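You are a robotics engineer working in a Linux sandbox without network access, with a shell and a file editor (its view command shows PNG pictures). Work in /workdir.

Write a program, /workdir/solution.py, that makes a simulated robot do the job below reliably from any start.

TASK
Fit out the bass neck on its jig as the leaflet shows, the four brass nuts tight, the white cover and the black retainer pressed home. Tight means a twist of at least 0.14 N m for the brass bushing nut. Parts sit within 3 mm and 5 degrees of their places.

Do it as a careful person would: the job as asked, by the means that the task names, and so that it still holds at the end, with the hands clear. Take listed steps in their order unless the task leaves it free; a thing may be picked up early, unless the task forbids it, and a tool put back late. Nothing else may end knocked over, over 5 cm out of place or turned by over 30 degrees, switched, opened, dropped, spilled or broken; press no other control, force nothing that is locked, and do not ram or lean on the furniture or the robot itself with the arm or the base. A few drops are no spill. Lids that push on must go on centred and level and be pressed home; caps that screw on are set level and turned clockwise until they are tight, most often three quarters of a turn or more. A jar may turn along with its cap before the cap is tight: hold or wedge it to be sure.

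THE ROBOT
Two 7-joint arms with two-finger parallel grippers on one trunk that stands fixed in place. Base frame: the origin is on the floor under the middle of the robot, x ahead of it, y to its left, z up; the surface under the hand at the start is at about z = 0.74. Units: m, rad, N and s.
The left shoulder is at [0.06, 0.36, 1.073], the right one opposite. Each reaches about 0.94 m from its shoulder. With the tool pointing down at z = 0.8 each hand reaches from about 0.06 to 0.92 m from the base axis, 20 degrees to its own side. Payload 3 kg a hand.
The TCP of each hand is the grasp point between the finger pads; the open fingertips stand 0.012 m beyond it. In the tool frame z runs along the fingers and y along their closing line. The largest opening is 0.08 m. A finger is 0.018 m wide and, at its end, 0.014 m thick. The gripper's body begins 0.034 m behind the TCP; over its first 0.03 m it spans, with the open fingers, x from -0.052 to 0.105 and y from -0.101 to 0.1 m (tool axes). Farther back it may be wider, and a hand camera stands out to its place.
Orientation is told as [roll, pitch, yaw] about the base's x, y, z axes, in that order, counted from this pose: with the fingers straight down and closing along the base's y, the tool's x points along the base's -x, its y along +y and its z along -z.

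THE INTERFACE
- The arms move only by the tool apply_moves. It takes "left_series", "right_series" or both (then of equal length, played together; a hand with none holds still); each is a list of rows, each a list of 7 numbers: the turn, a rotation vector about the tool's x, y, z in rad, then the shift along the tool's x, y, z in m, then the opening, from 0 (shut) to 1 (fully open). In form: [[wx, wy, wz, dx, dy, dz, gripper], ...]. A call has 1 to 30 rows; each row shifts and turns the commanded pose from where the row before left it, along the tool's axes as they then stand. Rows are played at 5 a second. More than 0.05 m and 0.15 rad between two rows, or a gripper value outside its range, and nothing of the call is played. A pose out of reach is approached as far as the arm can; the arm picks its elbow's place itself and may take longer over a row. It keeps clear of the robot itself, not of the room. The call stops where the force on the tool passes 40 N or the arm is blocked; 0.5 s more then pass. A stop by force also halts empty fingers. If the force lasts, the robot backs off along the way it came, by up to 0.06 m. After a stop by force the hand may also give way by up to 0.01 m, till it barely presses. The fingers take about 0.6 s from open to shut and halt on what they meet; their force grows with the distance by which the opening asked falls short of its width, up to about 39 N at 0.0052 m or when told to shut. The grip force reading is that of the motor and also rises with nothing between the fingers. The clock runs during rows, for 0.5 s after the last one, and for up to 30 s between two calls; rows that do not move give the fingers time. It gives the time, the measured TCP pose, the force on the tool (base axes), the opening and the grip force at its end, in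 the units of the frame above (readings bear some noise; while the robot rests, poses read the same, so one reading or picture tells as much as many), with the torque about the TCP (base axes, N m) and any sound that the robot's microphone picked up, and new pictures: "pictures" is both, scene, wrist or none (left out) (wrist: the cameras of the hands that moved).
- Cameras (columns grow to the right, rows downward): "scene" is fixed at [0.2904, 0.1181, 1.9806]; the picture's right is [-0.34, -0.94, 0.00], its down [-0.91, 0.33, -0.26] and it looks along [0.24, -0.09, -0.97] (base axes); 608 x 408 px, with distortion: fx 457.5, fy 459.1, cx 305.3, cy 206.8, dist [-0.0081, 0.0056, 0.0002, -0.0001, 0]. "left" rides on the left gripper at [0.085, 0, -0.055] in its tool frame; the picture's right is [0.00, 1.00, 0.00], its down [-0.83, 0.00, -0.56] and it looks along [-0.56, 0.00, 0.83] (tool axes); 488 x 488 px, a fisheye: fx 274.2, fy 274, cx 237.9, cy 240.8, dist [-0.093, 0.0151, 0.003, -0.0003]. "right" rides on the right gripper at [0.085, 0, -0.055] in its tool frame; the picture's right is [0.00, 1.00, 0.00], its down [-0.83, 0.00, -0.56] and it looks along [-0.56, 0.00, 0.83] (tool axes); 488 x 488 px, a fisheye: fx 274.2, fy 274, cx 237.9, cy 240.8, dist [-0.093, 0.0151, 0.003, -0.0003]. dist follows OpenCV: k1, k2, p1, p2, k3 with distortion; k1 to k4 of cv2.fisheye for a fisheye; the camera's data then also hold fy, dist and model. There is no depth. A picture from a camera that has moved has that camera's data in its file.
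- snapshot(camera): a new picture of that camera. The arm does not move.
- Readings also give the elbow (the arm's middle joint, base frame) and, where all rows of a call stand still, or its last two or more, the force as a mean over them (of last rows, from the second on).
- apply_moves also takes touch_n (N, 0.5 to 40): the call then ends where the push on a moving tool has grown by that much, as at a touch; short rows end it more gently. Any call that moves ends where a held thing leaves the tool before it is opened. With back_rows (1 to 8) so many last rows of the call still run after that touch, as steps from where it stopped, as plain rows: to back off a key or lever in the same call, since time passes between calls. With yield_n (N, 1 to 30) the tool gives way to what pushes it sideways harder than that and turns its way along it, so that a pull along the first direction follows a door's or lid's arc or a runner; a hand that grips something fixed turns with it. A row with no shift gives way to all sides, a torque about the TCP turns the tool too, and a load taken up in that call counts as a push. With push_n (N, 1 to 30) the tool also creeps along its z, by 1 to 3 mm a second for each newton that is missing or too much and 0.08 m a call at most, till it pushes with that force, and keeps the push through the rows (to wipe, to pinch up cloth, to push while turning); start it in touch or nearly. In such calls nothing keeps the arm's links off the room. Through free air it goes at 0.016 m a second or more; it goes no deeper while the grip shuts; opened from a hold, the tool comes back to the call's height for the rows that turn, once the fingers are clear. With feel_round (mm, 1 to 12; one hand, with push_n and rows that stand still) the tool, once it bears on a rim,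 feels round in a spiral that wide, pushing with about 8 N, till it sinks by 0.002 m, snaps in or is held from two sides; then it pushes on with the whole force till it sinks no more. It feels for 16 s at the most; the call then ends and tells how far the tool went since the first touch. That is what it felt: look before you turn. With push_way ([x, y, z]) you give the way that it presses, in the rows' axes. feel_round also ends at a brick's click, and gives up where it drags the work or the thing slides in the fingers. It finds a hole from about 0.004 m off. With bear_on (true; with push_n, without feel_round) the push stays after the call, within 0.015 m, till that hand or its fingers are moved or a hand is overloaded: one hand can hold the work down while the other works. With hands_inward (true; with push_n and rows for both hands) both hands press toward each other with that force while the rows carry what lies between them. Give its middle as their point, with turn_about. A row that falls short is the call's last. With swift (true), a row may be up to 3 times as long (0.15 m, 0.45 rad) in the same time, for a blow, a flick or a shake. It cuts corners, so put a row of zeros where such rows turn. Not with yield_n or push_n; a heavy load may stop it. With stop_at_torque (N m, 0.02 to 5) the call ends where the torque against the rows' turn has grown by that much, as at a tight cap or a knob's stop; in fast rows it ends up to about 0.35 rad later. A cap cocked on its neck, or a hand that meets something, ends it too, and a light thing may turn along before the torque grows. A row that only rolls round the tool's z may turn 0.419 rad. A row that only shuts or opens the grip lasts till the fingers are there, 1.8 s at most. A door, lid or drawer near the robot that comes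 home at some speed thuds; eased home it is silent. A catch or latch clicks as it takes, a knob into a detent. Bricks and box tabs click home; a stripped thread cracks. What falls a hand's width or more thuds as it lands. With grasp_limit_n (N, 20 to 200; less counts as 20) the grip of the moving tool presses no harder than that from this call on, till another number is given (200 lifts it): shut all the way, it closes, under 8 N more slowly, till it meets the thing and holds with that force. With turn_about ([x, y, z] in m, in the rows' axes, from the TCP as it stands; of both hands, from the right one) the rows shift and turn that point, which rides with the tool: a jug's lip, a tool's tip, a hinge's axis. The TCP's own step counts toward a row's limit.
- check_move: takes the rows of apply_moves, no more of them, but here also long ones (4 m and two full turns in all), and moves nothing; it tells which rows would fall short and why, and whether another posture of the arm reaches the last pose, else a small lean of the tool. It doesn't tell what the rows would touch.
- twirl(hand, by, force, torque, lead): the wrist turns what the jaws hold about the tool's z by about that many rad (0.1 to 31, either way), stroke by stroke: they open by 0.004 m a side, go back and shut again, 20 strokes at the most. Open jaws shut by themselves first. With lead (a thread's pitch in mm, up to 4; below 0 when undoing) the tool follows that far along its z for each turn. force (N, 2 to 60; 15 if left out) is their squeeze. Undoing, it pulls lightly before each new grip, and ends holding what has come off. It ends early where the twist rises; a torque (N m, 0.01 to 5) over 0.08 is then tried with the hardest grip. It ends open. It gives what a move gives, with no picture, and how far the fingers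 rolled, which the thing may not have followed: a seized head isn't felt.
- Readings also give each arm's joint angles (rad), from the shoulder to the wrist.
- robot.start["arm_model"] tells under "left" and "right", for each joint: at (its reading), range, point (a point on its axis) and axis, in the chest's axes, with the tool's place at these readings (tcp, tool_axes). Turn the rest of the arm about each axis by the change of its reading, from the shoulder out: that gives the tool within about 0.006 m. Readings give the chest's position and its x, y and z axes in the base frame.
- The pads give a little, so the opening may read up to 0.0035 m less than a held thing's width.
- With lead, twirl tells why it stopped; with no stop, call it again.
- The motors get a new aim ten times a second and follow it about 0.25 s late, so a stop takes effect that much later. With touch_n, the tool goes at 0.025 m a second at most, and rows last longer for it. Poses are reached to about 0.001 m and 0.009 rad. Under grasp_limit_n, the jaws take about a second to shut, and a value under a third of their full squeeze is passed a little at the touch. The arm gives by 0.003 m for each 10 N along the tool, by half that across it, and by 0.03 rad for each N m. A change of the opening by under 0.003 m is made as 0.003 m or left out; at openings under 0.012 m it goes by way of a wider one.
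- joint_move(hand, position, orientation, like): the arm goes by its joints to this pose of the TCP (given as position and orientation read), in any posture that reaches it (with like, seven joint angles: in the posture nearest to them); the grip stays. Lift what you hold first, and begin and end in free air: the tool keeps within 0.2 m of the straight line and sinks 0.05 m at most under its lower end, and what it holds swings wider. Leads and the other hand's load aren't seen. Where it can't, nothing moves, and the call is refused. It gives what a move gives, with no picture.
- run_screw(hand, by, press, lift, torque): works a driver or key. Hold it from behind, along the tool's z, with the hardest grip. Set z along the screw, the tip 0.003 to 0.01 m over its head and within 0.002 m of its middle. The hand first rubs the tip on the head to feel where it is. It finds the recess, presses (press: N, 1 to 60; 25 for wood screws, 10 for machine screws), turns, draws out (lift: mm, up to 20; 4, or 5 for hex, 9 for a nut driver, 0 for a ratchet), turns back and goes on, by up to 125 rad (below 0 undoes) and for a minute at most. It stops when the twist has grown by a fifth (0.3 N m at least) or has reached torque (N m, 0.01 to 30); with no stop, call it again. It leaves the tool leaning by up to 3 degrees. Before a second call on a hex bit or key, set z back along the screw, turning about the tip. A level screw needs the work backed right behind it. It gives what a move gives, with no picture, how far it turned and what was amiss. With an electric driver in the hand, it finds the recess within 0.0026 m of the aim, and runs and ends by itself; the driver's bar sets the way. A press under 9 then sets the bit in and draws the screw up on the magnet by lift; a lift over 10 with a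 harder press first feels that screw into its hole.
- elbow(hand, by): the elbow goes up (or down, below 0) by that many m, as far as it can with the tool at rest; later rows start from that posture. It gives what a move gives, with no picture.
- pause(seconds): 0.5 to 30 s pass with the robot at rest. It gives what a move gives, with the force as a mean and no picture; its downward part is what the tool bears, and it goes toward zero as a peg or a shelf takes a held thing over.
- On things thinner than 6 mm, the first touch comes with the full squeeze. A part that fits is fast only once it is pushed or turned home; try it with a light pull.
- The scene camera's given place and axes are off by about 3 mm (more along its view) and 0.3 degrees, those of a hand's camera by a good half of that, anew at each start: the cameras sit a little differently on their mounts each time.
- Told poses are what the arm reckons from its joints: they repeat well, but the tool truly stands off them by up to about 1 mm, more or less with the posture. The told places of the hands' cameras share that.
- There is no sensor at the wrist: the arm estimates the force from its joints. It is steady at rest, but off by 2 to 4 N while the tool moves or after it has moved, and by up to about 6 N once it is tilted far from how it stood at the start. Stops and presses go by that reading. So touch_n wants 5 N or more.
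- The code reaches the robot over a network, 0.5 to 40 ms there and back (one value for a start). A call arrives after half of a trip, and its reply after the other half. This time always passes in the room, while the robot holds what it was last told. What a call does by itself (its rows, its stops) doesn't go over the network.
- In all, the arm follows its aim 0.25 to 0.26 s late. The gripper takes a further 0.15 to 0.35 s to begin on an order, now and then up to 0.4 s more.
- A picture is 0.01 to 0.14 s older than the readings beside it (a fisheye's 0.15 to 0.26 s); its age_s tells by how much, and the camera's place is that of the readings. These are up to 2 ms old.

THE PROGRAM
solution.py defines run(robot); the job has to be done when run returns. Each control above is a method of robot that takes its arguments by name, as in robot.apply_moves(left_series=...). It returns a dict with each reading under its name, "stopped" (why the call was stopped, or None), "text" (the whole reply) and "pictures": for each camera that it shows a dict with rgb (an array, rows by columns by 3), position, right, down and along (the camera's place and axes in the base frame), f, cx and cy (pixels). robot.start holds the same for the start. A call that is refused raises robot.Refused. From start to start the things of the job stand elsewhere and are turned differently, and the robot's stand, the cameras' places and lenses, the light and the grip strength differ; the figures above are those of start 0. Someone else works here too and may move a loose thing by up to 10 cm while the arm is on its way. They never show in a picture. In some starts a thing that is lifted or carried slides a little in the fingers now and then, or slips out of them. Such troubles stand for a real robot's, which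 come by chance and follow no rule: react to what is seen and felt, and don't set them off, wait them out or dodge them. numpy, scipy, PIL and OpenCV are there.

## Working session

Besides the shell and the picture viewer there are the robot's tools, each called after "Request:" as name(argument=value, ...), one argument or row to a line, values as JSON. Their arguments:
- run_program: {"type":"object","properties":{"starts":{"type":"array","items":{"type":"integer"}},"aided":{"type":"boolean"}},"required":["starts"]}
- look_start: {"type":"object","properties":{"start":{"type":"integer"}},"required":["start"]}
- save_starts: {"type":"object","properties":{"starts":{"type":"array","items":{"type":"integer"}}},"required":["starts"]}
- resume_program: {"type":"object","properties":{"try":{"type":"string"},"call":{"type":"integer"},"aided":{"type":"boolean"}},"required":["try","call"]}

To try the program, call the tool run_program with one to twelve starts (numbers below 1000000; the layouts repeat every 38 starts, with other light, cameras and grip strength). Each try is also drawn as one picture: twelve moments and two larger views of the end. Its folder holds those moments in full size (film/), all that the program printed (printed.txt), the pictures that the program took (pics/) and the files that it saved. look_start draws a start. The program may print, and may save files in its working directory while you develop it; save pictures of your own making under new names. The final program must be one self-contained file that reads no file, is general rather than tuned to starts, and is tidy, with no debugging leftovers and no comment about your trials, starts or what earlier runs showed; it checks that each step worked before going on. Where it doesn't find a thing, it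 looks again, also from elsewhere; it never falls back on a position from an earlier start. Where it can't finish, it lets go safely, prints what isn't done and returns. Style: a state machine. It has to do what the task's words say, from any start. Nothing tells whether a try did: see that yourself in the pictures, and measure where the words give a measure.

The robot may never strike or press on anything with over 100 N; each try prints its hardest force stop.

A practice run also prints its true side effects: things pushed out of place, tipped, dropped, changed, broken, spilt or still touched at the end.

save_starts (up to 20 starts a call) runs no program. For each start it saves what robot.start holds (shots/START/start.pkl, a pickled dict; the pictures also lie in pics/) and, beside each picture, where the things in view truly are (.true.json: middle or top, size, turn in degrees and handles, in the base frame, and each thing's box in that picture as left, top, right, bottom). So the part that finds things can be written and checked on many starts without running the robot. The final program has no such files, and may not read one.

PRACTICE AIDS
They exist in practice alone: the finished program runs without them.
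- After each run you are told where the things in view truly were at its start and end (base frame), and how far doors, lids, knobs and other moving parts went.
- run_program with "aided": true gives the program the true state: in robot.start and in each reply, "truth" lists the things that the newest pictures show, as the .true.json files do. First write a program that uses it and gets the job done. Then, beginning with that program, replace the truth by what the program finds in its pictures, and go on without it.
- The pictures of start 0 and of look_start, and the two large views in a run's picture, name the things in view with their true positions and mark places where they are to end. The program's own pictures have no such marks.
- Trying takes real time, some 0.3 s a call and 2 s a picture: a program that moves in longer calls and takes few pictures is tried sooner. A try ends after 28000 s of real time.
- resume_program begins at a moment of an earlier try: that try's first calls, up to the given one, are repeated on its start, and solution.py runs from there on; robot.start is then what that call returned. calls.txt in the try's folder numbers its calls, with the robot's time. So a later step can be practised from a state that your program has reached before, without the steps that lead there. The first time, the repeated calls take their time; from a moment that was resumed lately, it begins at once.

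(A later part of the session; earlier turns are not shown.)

```bash
cd /workdir && sed -n 520,700p src/i_skills.py && cat src/j_job.py
```

```text
        hand.ease_to(shifted(hand.aim, -UP * (still_to_go() + 1.2 * MM)), speed=0.006 if how.pegs else 0.025)
        if how.pegs and still_to_go() > enough and load.bears_on(face) > 1.5 * MM:
            return False
        if how.feel and still_to_go() > enough - 0.5 * MM:
            hand.push_down(how.force, [hand.row()] * 3, feel_round=how.feel + attempt // 2)
            load.felt = False
        self.check_hold()
        return -3 * MM < still_to_go() < enough

    def seat_load(self, seat, goal):
        """Takes the load to its goal in the seat and leaves it there."""
        load, hand, self.doubt = self.load, self.load.hand, goal[:3, 3]
        for attempt in range(5 if SEATING[seat.kind].feel else len(TRIES)):
            goal, drift = self.hover_at_seat(seat, goal)
            if self.insert(seat, shifted(goal, drift), attempt):
                break
            hand.go(shifted(hand.aim, UP * 20 * MM), 0.05)
        else:
            raise Trouble(f"the {seat.kind.name} does not go into its seat")
        self.let_go()
        self.bench.strike_off(load.part)
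        self.confirm(seat, [hand.look()], [load.part.place])

    def watch_neck(self, spotter):
        """Brings the spotter's camera to where it sees the headstock, clear of the other hand; gives the room for it."""
        terrain = self.bench.terrain()
        terrain.add(HAND_SPACE, pose(self.rig.other(spotter).pose[:3, 3]))
        room, spotter.opening = Room(terrain), 0.08
        self.travel(spotter, room.viewpoints(spotter, self.bench.neck.place[:3, 3], 0.16, 1)[1][0], room)
        return room

    def sight_neck(self, spotter, guesses):
        """Corrects the neck's place from a new picture."""
        place = best_fit(HEAD, guesses, [spotter.look()], slack(3, 3, 1, 0.7), 0.4)
        if place is None:
            raise Trouble("the neck is not where it should be")
        self.bench.neck.place = place
        if self.load:
            self.load.held = inverse(self.load.hand.pose) @ place

    def seat_neck(self, seat, pick):
        """One hand lays the neck over the posts while the other's camera guides it."""
        bench, neck, hand, spotter = self.bench, self.bench.neck, pick.hand, self.rig.other(pick.hand)
        hand.opening = opening_for(pick.grip.width)
        self.hover_over(self.use(hand), neck, pick.grip.tool)
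        room = self.watch_neck(spotter)
        self.sight_neck(spotter, [neck.place])
        self.park(spotter, room)
        self.lift(hand, neck, pick.grip)
        posts = [one.part.place[:3, 3] - bench.place_of(one)[:3, 3] for one in bench.seats if one.kind is HEADS]
        load, goal = self.load, shifted(bench.place_of(seat), np.mean(posts, 0) * [1, 1, 0])
        self.carry(load.tool_for(goal, 55 * MM))
        neck.place = hand.pose @ load.held
        room = self.watch_neck(spotter)
        self.sight_neck(spotter, [shifted(neck.place, UP * height * MM) for height in (0, -10, 10)])
        for attempt in range(5):
            aside = np.r_[disc(1.6, sides=4)[attempt - 1] * MM * (attempt > 0), 0]
            for above in (46, 28, 26)[2 * (attempt > 0):]:
                hand.go(load.tool_for(shifted(goal, aside), above * MM), 0.05)
                self.sight_neck(spotter, [hand.pose @ load.held])
            hand.go(load.tool_for(shifted(goal, aside), 25 * MM), 0.05)
            hand.go(shifted(hand.aim, -UP * 19 * MM), 0.02)
            self.sight_neck(spotter, [shifted(hand.pose @ load.held, UP * height * MM) for height in (0, 8, 16)])
            if neck.place[2, 3] < goal[2, 3] + 17 * MM:
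                break
        else:
            raise Trouble("the neck does not slip over the posts")
        hand.go(shifted(hand.aim, -UP * 6 * MM), 0.02)
        self.let_go()
        self.park(hand)
        views = [spotter.look()] + self.look_at(goal[:3, 3], 0.16, 2)
        place = best_fit(HEAD, [goal, neck.place], views, slack(2, 2, 1, 0.5), 0.4)
        if place is None or gap(place, goal)[0] > 3 * MM or gap(place, goal)[1] > 0.05:
            raise Trouble("the neck does not lie flat on the machine heads")
        neck.place, seat.part = place, neck

    def upright_at(self, place, yaws, width):
        """The hand and the pose, fingers down and turned by one of the yaws, that serve best at that place."""
        grips = [Grip(pose(axes=pointing(yaw)), width, 0, True) for yaw in yaws]
        room = Room(self.bench.terrain())
        found = [hold._replace(cost=hold.cost + 0.5 * hand.is_parked)
                 for hand in self.rig.hands for hold in holds(hand, grips, [place], room)]
        if not found:
            raise Trouble("neither hand gets there from straight above")
        best = min(found, key=lambda hold: hold.cost)
        return self.use(best.hand), place @ best.grip.tool

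    def press_home(self, seat):
        """Presses on the seated part with the shut fingers, harder if it does not snap in, and makes sure it is down."""
        self.doubt = seat.part.middle
        home = self.bench.place_of(seat) @ pose([0, 0, seat.kind.shape.corners[:, 2].max() + 12 * MM])
        hand, tool = self.upright_at(shifted(home, UP * 6 * MM), (math.pi / 2, -math.pi / 2), 0)
        hand.opening = 0
        self.travel(hand, shifted(tool, UP * 10 * MM))
        if hand.ease_to(shifted(tool, -UP * 7 * MM)) < 6 * MM:
            for force in (22, 28):
                hand.push_down(force, [hand.row()] * 8)
                if snapped := "snap" in self.rig.reading["text"]:
                    break
            seat.fastened = (hand.pose - home)[2, 3] < (2.5 if snapped else 1.5) * MM
        hand.go(shifted(hand.aim, UP * HOVER), 0.1)
        self.confirm(seat, [hand.look()])
        if not seat.fastened:
            self.bench.unseat(seat)
            raise Trouble(f"the {seat.kind.name} is not home")

    def tighten(self, seat):
        """Screws the nut down and makes sure of it. One that has not caught the thread is booked as loose again."""
        self.doubt = seat.part.middle
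        hand, tight = self.run_down(seat.part, middle_of(NUTS, self.bench.place_of(seat)))
        pictures = [hand.look()] + self.look_at(self.doubt, 0.15, 2)
        self.anchor(pictures)
        self.confirm(seat, pictures)
        height = seat.part.middle[2] - middle_of(NUTS, self.bench.place_of(seat))[2]
        seat.fastened = tight and height < 2.5 * MM
        if not tight and height > 4.5 * MM:
            self.bench.unseat(seat)
        elif not seat.fastened:
            raise Trouble("a nut is not down tight")

    def run_down(self, nut, final):
        """Turns the nut stroke by stroke till it forces the fingers apart; tells by which hand, and whether it did."""
        over = np.r_[(nut.middle + final)[:2] / 2, nut.middle[2] + 17.5 * MM]
        flats = math.atan2(nut.place[1, 0], nut.place[0, 0])
        hand, tool = self.upright_at(pose(over, yaw=flats), (np.arange(6) + 1.5) * SIXTH, NUT_FLATS)
        hand.opening = 27 * MM
        self.travel(hand, shifted(tool, UP * 25 * MM))
        if not hand.land(tool, 0.4 * MM) or hand.ease_to(shifted(tool, -UP * 8 * MM)) > 2 * MM:
            raise Trouble("the fingers were stopped short of the nut")
        low, high = self.rig.robot.start["arm_model"][hand.side]["range"][6] + np.array([0.05, -0.05])
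        tight, turns = False, 0.0
        while not tight and turns < 9:
            height = max(nut.middle[2] - final[2] - THREAD * turns, 0)
            upright = pose(np.r_[over[:2], final[2] + 9.5 * MM + height], pointing(yaw_of(hand.pose[:3, :3] @ FINGERS_DOWN)))
            if gap(hand.pose, upright)[0] > 0.7 * MM:
                hand.go(upright, 0.02)
            hand.roll(-((hand.last_joint - low) // SIXTH) * SIXTH, 0.41)
            hand.set_opening(0, grasp_limit_n=27)
            start, gripped = hand.last_joint, 16 * MM < hand.width < 23 * MM
            tight = gripped and self.stroke(hand, high, height)
            turns += max(hand.last_joint - start, SIXTH) / (2 * math.pi)
            hand.set_opening(27 * MM)
            if not gripped:
                break
        hand.go(shifted(hand.aim, UP * HOVER), 0.1, grasp_limit_n=200)
        hand.roll((low + high) / 2 - hand.last_joint, 0.41)
        return hand, tight

    @staticmethod
    def stroke(hand, end, height):
        """Turns the held nut till the last joint is near the end, following the thread down; tells whether the nut is tight.

        Where the twist rises, small steps show whether the nut's corners part the fingers, which takes some 0.25 N m.
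        """
        narrowest, probes = hand.width, 0
        step, torque = (0.41, 0.22) if height > 2 * MM else (0.2, 0.17)
        for _ in range(40):
            angle = end - hand.last_joint
            if angle < 0.5 and not probes or angle < 0.1:
                break
            if probes:
                hand.roll(0.08, 0.04)
                probes -= 1
            elif not hand.roll(angle, step, THREAD * angle / (2 * math.pi) * (height > 0), stop_at_torque=torque):
                probes = 7
            if narrowest < NUT_FLATS + 0.3 * MM and hand.width > narrowest + 0.6 * MM:
                return True
            narrowest = min(narrowest, hand.width)
        return False


# ---------------------------------------------------------------- the job

State = enum.IntEnum("State", "SURVEY CLEAR MACHINE_HEADS NECK WASHERS NUTS BONE_NUT RETAINER COVER "
                              "INSPECT RECOVER DONE STUCK")
KIND_OF = {State.MACHINE_HEADS: HEADS, State.NECK: NECKS, State.WASHERS: WASHERS, State.NUTS: NUTS,
           State.BONE_NUT: BONES, State.RETAINER: RETAINERS, State.COVER: COVERS}
MOST_ROUNDS, MOST_TROUBLES = 40, 10


class Job:
    """The leaflet's steps as a state machine. A round in a state does one thing and names the next state."""

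    def __init__(self, robot):
        self.robot, self.fitter = robot, Fitter(Rig(robot))
        self.state = self.interrupted = State.SURVEY
        self.rounds, self.troubles = collections.Counter(), collections.Counter()
        self.sought, self.clearing_moves = set(), 0

    @property
    def bench(self):
        return self.fitter.bench

    @property
    def planner(self):
        return Planner(self.fitter.rig.hands, self.bench, self.fitter.failed)

    def step(self):
        state = self.state
        handlers = {State.SURVEY: self.survey, State.CLEAR: self.clear,
                    State.INSPECT: self.inspect, State.RECOVER: self.recover}
        if state is not State.RECOVER:
            self.interrupted = state
        self.rounds[self.interrupted] += 1
        try:
            self.state = handlers.get(state, self.fit_next)()
        except (Trouble, self.robot.Refused) as trouble:
            print(f"{state.name}: {trouble}")
            self.troubles[self.interrupted] += 1
            self.state = State.RECOVER
        if self.rounds[self.interrupted] > MOST_ROUNDS or self.troubles[self.interrupted] > MOST_TROUBLES:
            self.state = State.STUCK

    def survey(self):
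        self.fitter.survey(self.troubles[State.SURVEY] % 3)
        return State.CLEAR

    def clear(self):
        """Looks once for each part that is missing, and moves away what the machine heads and the neck would hem in."""
        for lack in self.bench.missing().items():
            if lack not in self.sought:
                self.sought.add(lack)
                self.fitter.search_for(lack[0])
                return State.CLEAR
        move = self.clearing_moves < 10 and self.planner.clearing_move()
        if not move:
            return State.MACHINE_HEADS
        self.clearing_moves += 1
        self.make(move)
        return State.CLEAR

    def fit_next(self):
        """Fastens a seated part of this state's kind, or brings the next one on, or goes on to the next state."""
        kind, fitter = KIND_OF[self.state], self.fitter
        slack_seats = [seat for seat in self.bench.seats if seat.kind is kind and seat.part and not seat.fastened]
        parts = [self.bench.neck] if kind is NECKS else self.bench.lying(kind)
        if self.bench.is_done(kind):
            if kind in (HEADS, WASHERS, NUTS):
                fitter.review([kind], -45 if kind is NUTS else 0)
            return State(self.state + 1)
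        if kind in FASTENED and slack_seats:
            (fitter.tighten if kind is NUTS else fitter.press_home)(slack_seats[0])
        elif not parts:
            fitter.search_for(kind)
        else:
            seat = self.bench.open_seats(kind)[0]
            parts = [part for part in parts if gap(part.place, self.bench.place_of(seat))[0] < 30 * MM] or parts
            fitter.doubt = parts[0].middle
            self.make(self.planner.next_move(parts, seat))
        return self.state

    def make(self, move):
        fitter = self.fitter
        if not move:
            raise Trouble("no grip serves for the part as it lies")
        if isinstance(move, Drag):
            fitter.drag(move)
        elif move.part.kind is NECKS:
            fitter.seat_neck(move.seat, move.pick)
        else:
            fitter.pick_up(move.part, move.pick)
            if move.put.hand is not move.pick.hand:
                fitter.pass_on(move.put.hand, move.put.grip)
            if move.seat:
                fitter.seat_load(move.seat, move.put.place)
            else:
                fitter.set_down(move.put.place)

    def inspect(self):
        self.fitter.review((NUTS, BONES, RETAINERS, COVERS), -45)
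        return State.DONE

    def recover(self):
        """Frees the hands, looks anew at the place of the trouble, and goes back to the first step that is not done."""
        fitter = self.fitter
        self.free_hands()
        if self.interrupted is State.SURVEY:
            return State.SURVEY
        if self.interrupted is State.NECK:
            fitter.search_for_neck()
        elif fitter.doubt is not None:
            fitter.search_near(fitter.doubt)
            self.bench.note_failure(fitter.doubt)
        if self.interrupted > State.NECK:
            fitter.review([], -45)
        return min([self.interrupted] + self.undone())

    def undone(self):
        return [state for state, kind in KIND_OF.items() if not (self.bench and self.bench.is_done(kind))]

    def free_hands(self):
        """Sets down what is held, or strikes off what has slipped out, and lifts the hands off the work."""
        fitter = self.fitter
        if fitter.load and not fitter.load.is_there():
            fitter.load.hand.set_opening(0)
            fitter.load.squeezed = fitter.load.hand.width
        if fitter.load and fitter.load.hand.width > 0.3 * MM:
            fitter.rid_of_load()
        elif fitter.load:
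            load, fitter.load = fitter.load, None
            if load.part is not self.bench.neck:
                load.part.place = load.hand.pose @ load.held
                fitter.doubt = load.part.middle
                self.bench.strike_off(load.part)
        for hand in fitter.rig.hands:
            if hand.aim[2, 3] < 0.9:
                hand.go(shifted(hand.aim, UP * 40 * MM), 0.08)

    def finish(self):
        """Takes the hands clear and tells what is not done."""
        fitter = self.fitter
        try:
            self.free_hands()
            for hand in fitter.rig.hands if self.bench else ():
                fitter.park(hand)
        except (Trouble, self.robot.Refused) as trouble:
            print(f"Clearing the hands: {trouble}")
        if self.state is State.DONE:
            print("The neck is fitted out.")
        else:
            steps = [state.name.lower().replace("_", " ") for state in self.undone()]
            print("Not done:", ", ".join(steps) or "the last inspection")


def run(robot):
    job = Job(robot)
    while job.state not in (State.DONE, State.STUCK):
        job.step()
    job.finish()
```

```bash
cd /workdir && cat src/h_bench.py
```

```text
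# ---------------------------------------------------------------- what is known of the bench

FASTENED = (NUTS, RETAINERS, COVERS)


class Part:
    """A thing of the kit and where it is."""

    def __init__(self, kind, place):
        self.kind, self.place = kind, place

    @property
    def middle(self):
        return middle_of(self.kind, self.place)


class Seat:
    """Where a part is to be put (mm): on the jig for machine heads and the neck, on the neck for the rest."""

    def __init__(self, kind, x, y, z, yaw=0.0):
        self.kind, self.local = kind, pose(np.array([x, y, z]) * MM, yaw=yaw)
        self.part, self.fastened = None, False


def likenesses(kind):
    """The poses in a part's own frame that it may take just as well in its seat."""
    turns = [pose(yaw=yaw) for yaw in np.radians(range(0, 360, 15 if kind.period < 180 else kind.period))]
    flip = pose(2 * kind.shape.middle, turn([math.pi, 0, 0]))
    return turns + [one @ flip for one in turns if kind in (WASHERS, NUTS)]


class Bench:
    """The fixed things, the loose parts and the seats. failures holds the spots at which steps went wrong."""

    def __init__(self, jig, leaflet):
        self.jig, self.leaflet, self.board, self.corner, self.neck = jig, leaflet, None, None, None
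        self.loose, self.last_seen, self.failures, self.passed_over = [], {}, [], []
        self.seats = [Seat(HEADS, x, y, (POCKET_FLOOR - PLATE_TOP) / MM, math.copysign(math.pi / 2, y)) for x, y in POSTS]
        self.seats += [Seat(NECKS, 0, 0, (HEAD_TOP - PLATE_TOP) / MM)]
        self.seats += [Seat(kind, x, y, z) for kind, z in ((WASHERS, 0.5), (NUTS, 2)) for x, y in POSTS]
        self.seats += [Seat(BONES, SLOT_X, 0, SLOT_FLOOR, math.pi / 2), Seat(RETAINERS, 0, 0, -8),
                       Seat(COVERS, COVER_X, 0, -6.7)]

    def place_of(self, seat):
        return (self.jig if seat.kind in (HEADS, NECKS) else self.neck.place) @ seat.local

    def goals(self, seat):
        """The poses at which a part may be let go at its seat."""
        place = shifted(self.place_of(seat), UP * SEATING[seat.kind].release * MM)
        return [place @ likeness for likeness in likenesses(seat.kind)]

    def open_seats(self, kind):
        return [seat for seat in self.seats if seat.kind is kind and not seat.part]

    def lying(self, kind):
        return [part for part in self.loose if part.kind is kind]

    def missing(self):
        """How many parts of each kind are neither seated nor known to lie about."""
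        counts = {kind: len(self.open_seats(kind)) - len(self.lying(kind)) for kind in KINDS}
        return {kind: count for kind, count in counts.items() if count > 0}

    def sits_in(self, part, seat):
        """Whether the part lies as it should in the seat; a nut, or a part still to be pressed, may stand higher."""
        higher = {NUTS: 8.5, RETAINERS: 4.5, COVERS: 4.5}.get(part.kind, 2) * MM
        for likeness in likenesses(part.kind):
            off = inverse(self.place_of(seat) @ likeness) @ part.place
            height = (part.middle - middle_of(part.kind, self.place_of(seat)))[2]
            if np.linalg.norm(off[:2, 3]) < 2.5 * MM and height < higher and tilt_of(off) < 0.14 and abs(yaw_of(off)) < 0.14:
                return True
        return False

    def enter(self, part):
        """Books a part that was seen, as seated or as loose."""
        seat = next((seat for seat in self.open_seats(part.kind) if self.sits_in(part, seat)), None)
        if seat:
            seat.part = part
        else:
            self.loose.append(part)

    def strike_off(self, part):
        """Forgets a loose part, all but the place where it was."""
        self.loose.remove(part)
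        self.last_seen[part.kind] = part.place

    def unseat(self, seat):
        """Books the part in the seat as loose."""
        self.loose.append(seat.part)
        seat.part = None

    def shift_board(self, place):
        """Books a new place for the board and for the parts on it."""
        for part in self.loose:
            if (np.abs(apply(inverse(self.board), part.middle)) <= BOARD.corners.max(0))[:2].all():
                part.place = place @ inverse(self.board) @ part.place
        self.board = place

    def note_failure(self, spot):
        """A loose part at which three steps have failed may be a false sighting: the search passes over it for a while."""
        self.failures.append(spot)
        for part in list(self.loose):
            if sum(np.linalg.norm((part.middle - one)[:2]) < 8 * MM for one in self.failures) > 2:
                self.loose.remove(part)
                self.passed_over.append(part)

    def is_done(self, kind):
        return all(seat.part and (seat.fastened or kind not in FASTENED) for seat in self.seats if seat.kind is kind)

    def terrain(self, without=None, foreseen=False):
        """The map of all that is known, but for one part; if foreseen, with the machine heads and the neck on the jig."""
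        terrain = Terrain()
        things = [(JIG_BASE, self.jig, WOOD), (PLATE_RIBS, self.jig, PAINT), (CRADLE, self.jig, CLUTTER)]
        things += [(LEAFLET, self.leaflet, CLUTTER)] + [(BOARD, self.board, WOOD)] * (self.board is not None)
        if foreseen:
            things += [(seat.kind.shape, self.place_of(seat), CLUTTER) for seat in self.seats if seat.kind in (HEADS, NECKS)]
        elif self.neck and self.neck is not without:
            things += [(NECK, self.neck.place, CLUTTER if self.open_seats(NECKS) else (LACQUER, FRETS, FRETS))]
        for part in self.loose + [seat.part for seat in self.seats if seat.part]:
            if part is not without and part is not self.neck and not (foreseen and part.kind is HEADS):
                things += [(part.kind.shape, part.place, CLUTTER)]
        for thing in things:
            terrain.add(*thing)
        return terrain

    def bears(self, spot):
        """Whether the spot lies well within the table's edges."""
        return (spot[:2] > self.corner + 30 * MM).all()

    def around(self, spot, radius):
        """The plan of the table round the spot."""
        low, high = np.maximum(spot[:2] - radius, self.corner + 8 * MM), np.maximum(spot[:2], self.corner) + radius
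        return Plan(low, high, 1.5 * MM)

    def free_spots(self, part):
        """Some roomy spots on the table in front of the jig that will stay free."""
        now, later = self.terrain(part).height, self.terrain(part, foreseen=True).height
        spots = Plan(self.corner + 40 * MM, self.jig[:2, 3] + [0.1, 0.4], 15 * MM).flat.reshape(-1, 2)
        cost = np.linalg.norm(spots - [0.45, self.jig[1, 3] - 0.05], axis=1)
        for free, enough in ((np.maximum(now, later) < TABLE + MM, 55), (later < TABLE + 38 * MM, 115)):
            room = cv2.distanceTransform(free.astype(np.uint8), cv2.DIST_L2, 5)[Terrain.cells(spots)]
            cost += np.maximum(1 - room / enough, 0) * 2
        chosen = []
        for _ in range(3):
            chosen.append(spots[cost.argmin()])
            cost[np.linalg.norm(spots - chosen[-1], axis=1) < 50 * MM] = np.inf
        return chosen

    def resting_places(self, part, up=UP, lean=0.0):
        """Poses in which the part could be set down on a free spot with that direction of its own up, or leaning from it."""
        widest = 60 if part.kind is COVERS and up is UP else 180
        yaws = yaw_of(self.jig) + np.radians(range(-widest, widest + 1, 30))
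        leans = [turn(lean * way) for way in np.array([(1, 0, 0), (-1, 0, 0), (0, 1, 0), (0, -1, 0)])[:4 if lean else 1]]
        return [standing(part.kind, spot, turn(UP * yaw) @ leant @ turn_onto(up, UP))
                for spot, yaw, leant in itertools.product(self.free_spots(part), yaws, leans)]


# ---------------------------------------------------------------- plans for one part

# How a part gets on: the pick, the put (with the other hand if it is passed on), and the seat or None for a free spot.
Move = collections.namedtuple("Move", "cost part pick put seat")
# How a part is dragged out of a tight place: by which hand, from which pose of its shut fingers on the part, how far.
Drag = collections.namedtuple("Drag", "cost part hand tool shift")


class Planner:
    """Finds the hands and grips by which parts get to their seats, if need be by way of the table or the other hand."""

    def __init__(self, hands, bench, failed=()):
        self.hands, self.bench, self.failed = hands, bench, failed

    def shunned(self, part):
        return [tool for tool in self.failed if np.linalg.norm(tool[:3, 3] - part.middle) < 40 * MM]

    def picks(self, part, room):
        """The holds in which the part can be picked up. The neck is for the left hand, so that the arms need not cross."""
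        hands = [hand for hand in self.hands if hand.side == "left" or part.kind is not NECKS]
        found = [hold for hand in hands for hold in holds(hand, grips_of(part.kind), [part.place], room, self.shunned(part))]
        return sorted(found, key=lambda hold: hold.cost)

    def to_seat(self, parts, seat):
        """The best move that takes one of the parts straight to the seat, or None."""
        moves = []
        for part in parts:
            room = Room(self.bench.terrain(part))
            found = best_carry(self.picks(part, room), self.bench.goals(seat), room, True)
            moves += [Move(found[0], part, *found[1:], seat)] if found else []
            if found and found[0] < 0.9:
                break
        return min(moves, key=lambda move: move.cost, default=None)

    def aside(self, part, picks, room):
        """The best move that stands the part up on a free spot, or None."""
        moves = []
        for share in (0, 0.5, 1) if SWAY[part.kind] else (0,):
            found = best_carry(picks, self.bench.resting_places(part, lean=share * SWAY[part.kind]), room, False)
            moves += [Move(found[0] + 0.4 * share, part, *found[1:], None)] if found else []
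        return min(moves, key=lambda move: move.cost, default=None)

    def whole_cost(self, move, room, seat):
        """What it takes to get the part to the seat if this move comes first."""
        cost = move.cost + 1.5 * (move.put.hand is not move.pick.hand)
        if move.seat:
            return cost
        kind, place = move.part.kind, move.put.place
        stood = Part(kind, standing(kind, middle_of(kind, place), turn_onto(place[:3, 2], UP) @ place[:3, :3]))
        onward = best_carry(self.picks(stood, room), self.bench.goals(seat), room, True)
        return cost + 0.8 + (onward[0] if onward else 10)

    def as_it_lies(self, part, picks, room):
        """The best move that lays the part on a free spot, shifted or turned but on the same side as now, or None."""
        places = self.bench.resting_places(part, part.kind.nearest_rest(part.place))
        places = [place for place in places if (np.array(gap(place, part.place)) > (0.06, 0.7)).any()]
        found = best_carry(picks, places, room, False)
        return found and Move(found[0], part, *found[1:], None)

    def passed_on(self, part, picks, room, seat):
        """The best move by which one hand passes the part to the other for the seat or a free spot, or None."""
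        grips = [grip for grip in grips_of(part.kind) if grip.fitting]
        for goals, goal in ((self.bench.goals(seat), seat), (self.bench.resting_places(part), None)):
            found = best_handover(picks, sorted((put for hand in self.hands for put in holds(hand, grips, goals, room)),
                                                key=lambda put: put.cost))
            if found:
                return Move(found[0], part, *found[1:], goal)
        return None

    def presses(self, part, room):
        """The poses at which the shut fingers can press on the part, and their costs. Level fingertips hold it best."""
        top = np.r_[part.middle[:2], apply(part.place, part.kind.shape.points)[:, 2].max()]
        choices = np.array(list(itertools.product(np.radians(range(0, 360, 15)), np.arange(-4, 5) * 0.22, (0, -6, 6))))
        tools = np.array([pose(top, yaw=yaw) @ pose([side * MM, 0, 0], pointing(0, pitch))
                          @ pose([9 * MM * np.sign(pitch), 0, -12 * MM]) for yaw, pitch, side in choices])
        costs = (choices[:, 1] != 0) + 0.05 * np.abs(choices[:, 2]) + distrust(tools, self.shunned(part))
        possible = np.isfinite(room.crowding(tools, 0))
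        return tools[possible], costs[possible]

    def dragged(self, part, room):
        """The best way to drag the part along the bench to where it can be gripped, or None. Narrow parts go lengthwise."""
        (tools, tolls), drags = self.presses(part, room), []
        sunk_now = max(sunk(part.kind, part.place, room.terrain), 0)
        for angle in yaw_of(self.bench.jig) + np.radians(range(0, 360, 15)) if len(tools) else ():
            way = np.array([math.cos(angle), math.sin(angle), 0])
            costs, tipping = np.zeros((2, len(tools))), abs(way @ part.place[:3, 1]) * (part.kind in (COVERS, BONES))
            for step in range(21):
                shift = step * 8 * MM * way
                place, moved = shifted(part.place, shift), pose(shift) @ tools
                costs = np.maximum(costs, [hand.strain(moved) + tolls for hand in self.hands])
                open_to = np.isfinite(costs).any(0)
                costs[:, open_to] += np.where(np.isfinite(room.crowding(moved[open_to], 0)), 0, np.inf)
                blocked = sunk(part.kind, place, room.terrain) > sunk_now + MM or not self.bench.bears(part.middle + shift)
                if blocked or np.isinf(costs.min()):
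                    break
                trial = step in (2, 3, 6, 10, 15, 20)
                picks = self.picks(Part(part.kind, settled(part.kind, place, room.terrain)), room) if trial else []
                if picks:
                    hand, tool = np.unravel_index(costs.argmin(), costs.shape)
                    fall = max(room.terrain.under(part.middle) - room.terrain.under(part.middle + shift), 0)
                    cost = costs.min() + picks[0].cost + tipping + 0.06 * step + fall / (15 * MM)
                    drags.append(Drag(cost, part, self.hands[hand], tools[tool], shift))
                    if picks[0].cost < 1:
                        break
        return min(drags, key=lambda drag: drag.cost, default=None)

    def next_move(self, parts, seat):
        """The move that best brings one of the parts nearer to the seat, or None."""
        direct = self.to_seat(parts, seat)
        if direct and direct.cost < 3:
            return direct
        for part in [direct.part] if direct else parts:
            room = Room(self.bench.terrain(part))
            picks = self.picks(part, room)
            moves = filter(None, (direct, self.aside(part, picks, room), self.passed_on(part, picks, room, seat)))
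            move = min(moves, key=lambda move: self.whole_cost(move, room, seat), default=None)
            move = move or self.as_it_lies(part, picks, room) or self.dragged(part, room)
            if move:
                return move
        return None

    def clearing_move(self):
        """A move for a part that would be hard to get at once the machine heads and the neck are on the jig, or None."""
        for part in self.bench.loose:
            if abs(apply(inverse(self.bench.jig), part.middle)[1]) < 0.16:
                room, future = Room(self.bench.terrain(part)), Room(self.bench.terrain(part, foreseen=True))
                points = apply(part.place, part.kind.shape.points)
                overhung = future.grown(4).at(points) > np.maximum(room.grown(4).at(points), points[:, 2])
                later = [] if overhung.any() else self.picks(part, future)
                if later and later[0].cost < 1.5:
                    continue
                picks = self.picks(part, room)
                if not later or picks and later[0].cost > picks[0].cost + 1:
                    move = self.aside(part, picks, room) or self.as_it_lies(part, picks, room)
                    move = move or not later and self.dragged(part, room)
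                    if move:
                        return move
        return None
```

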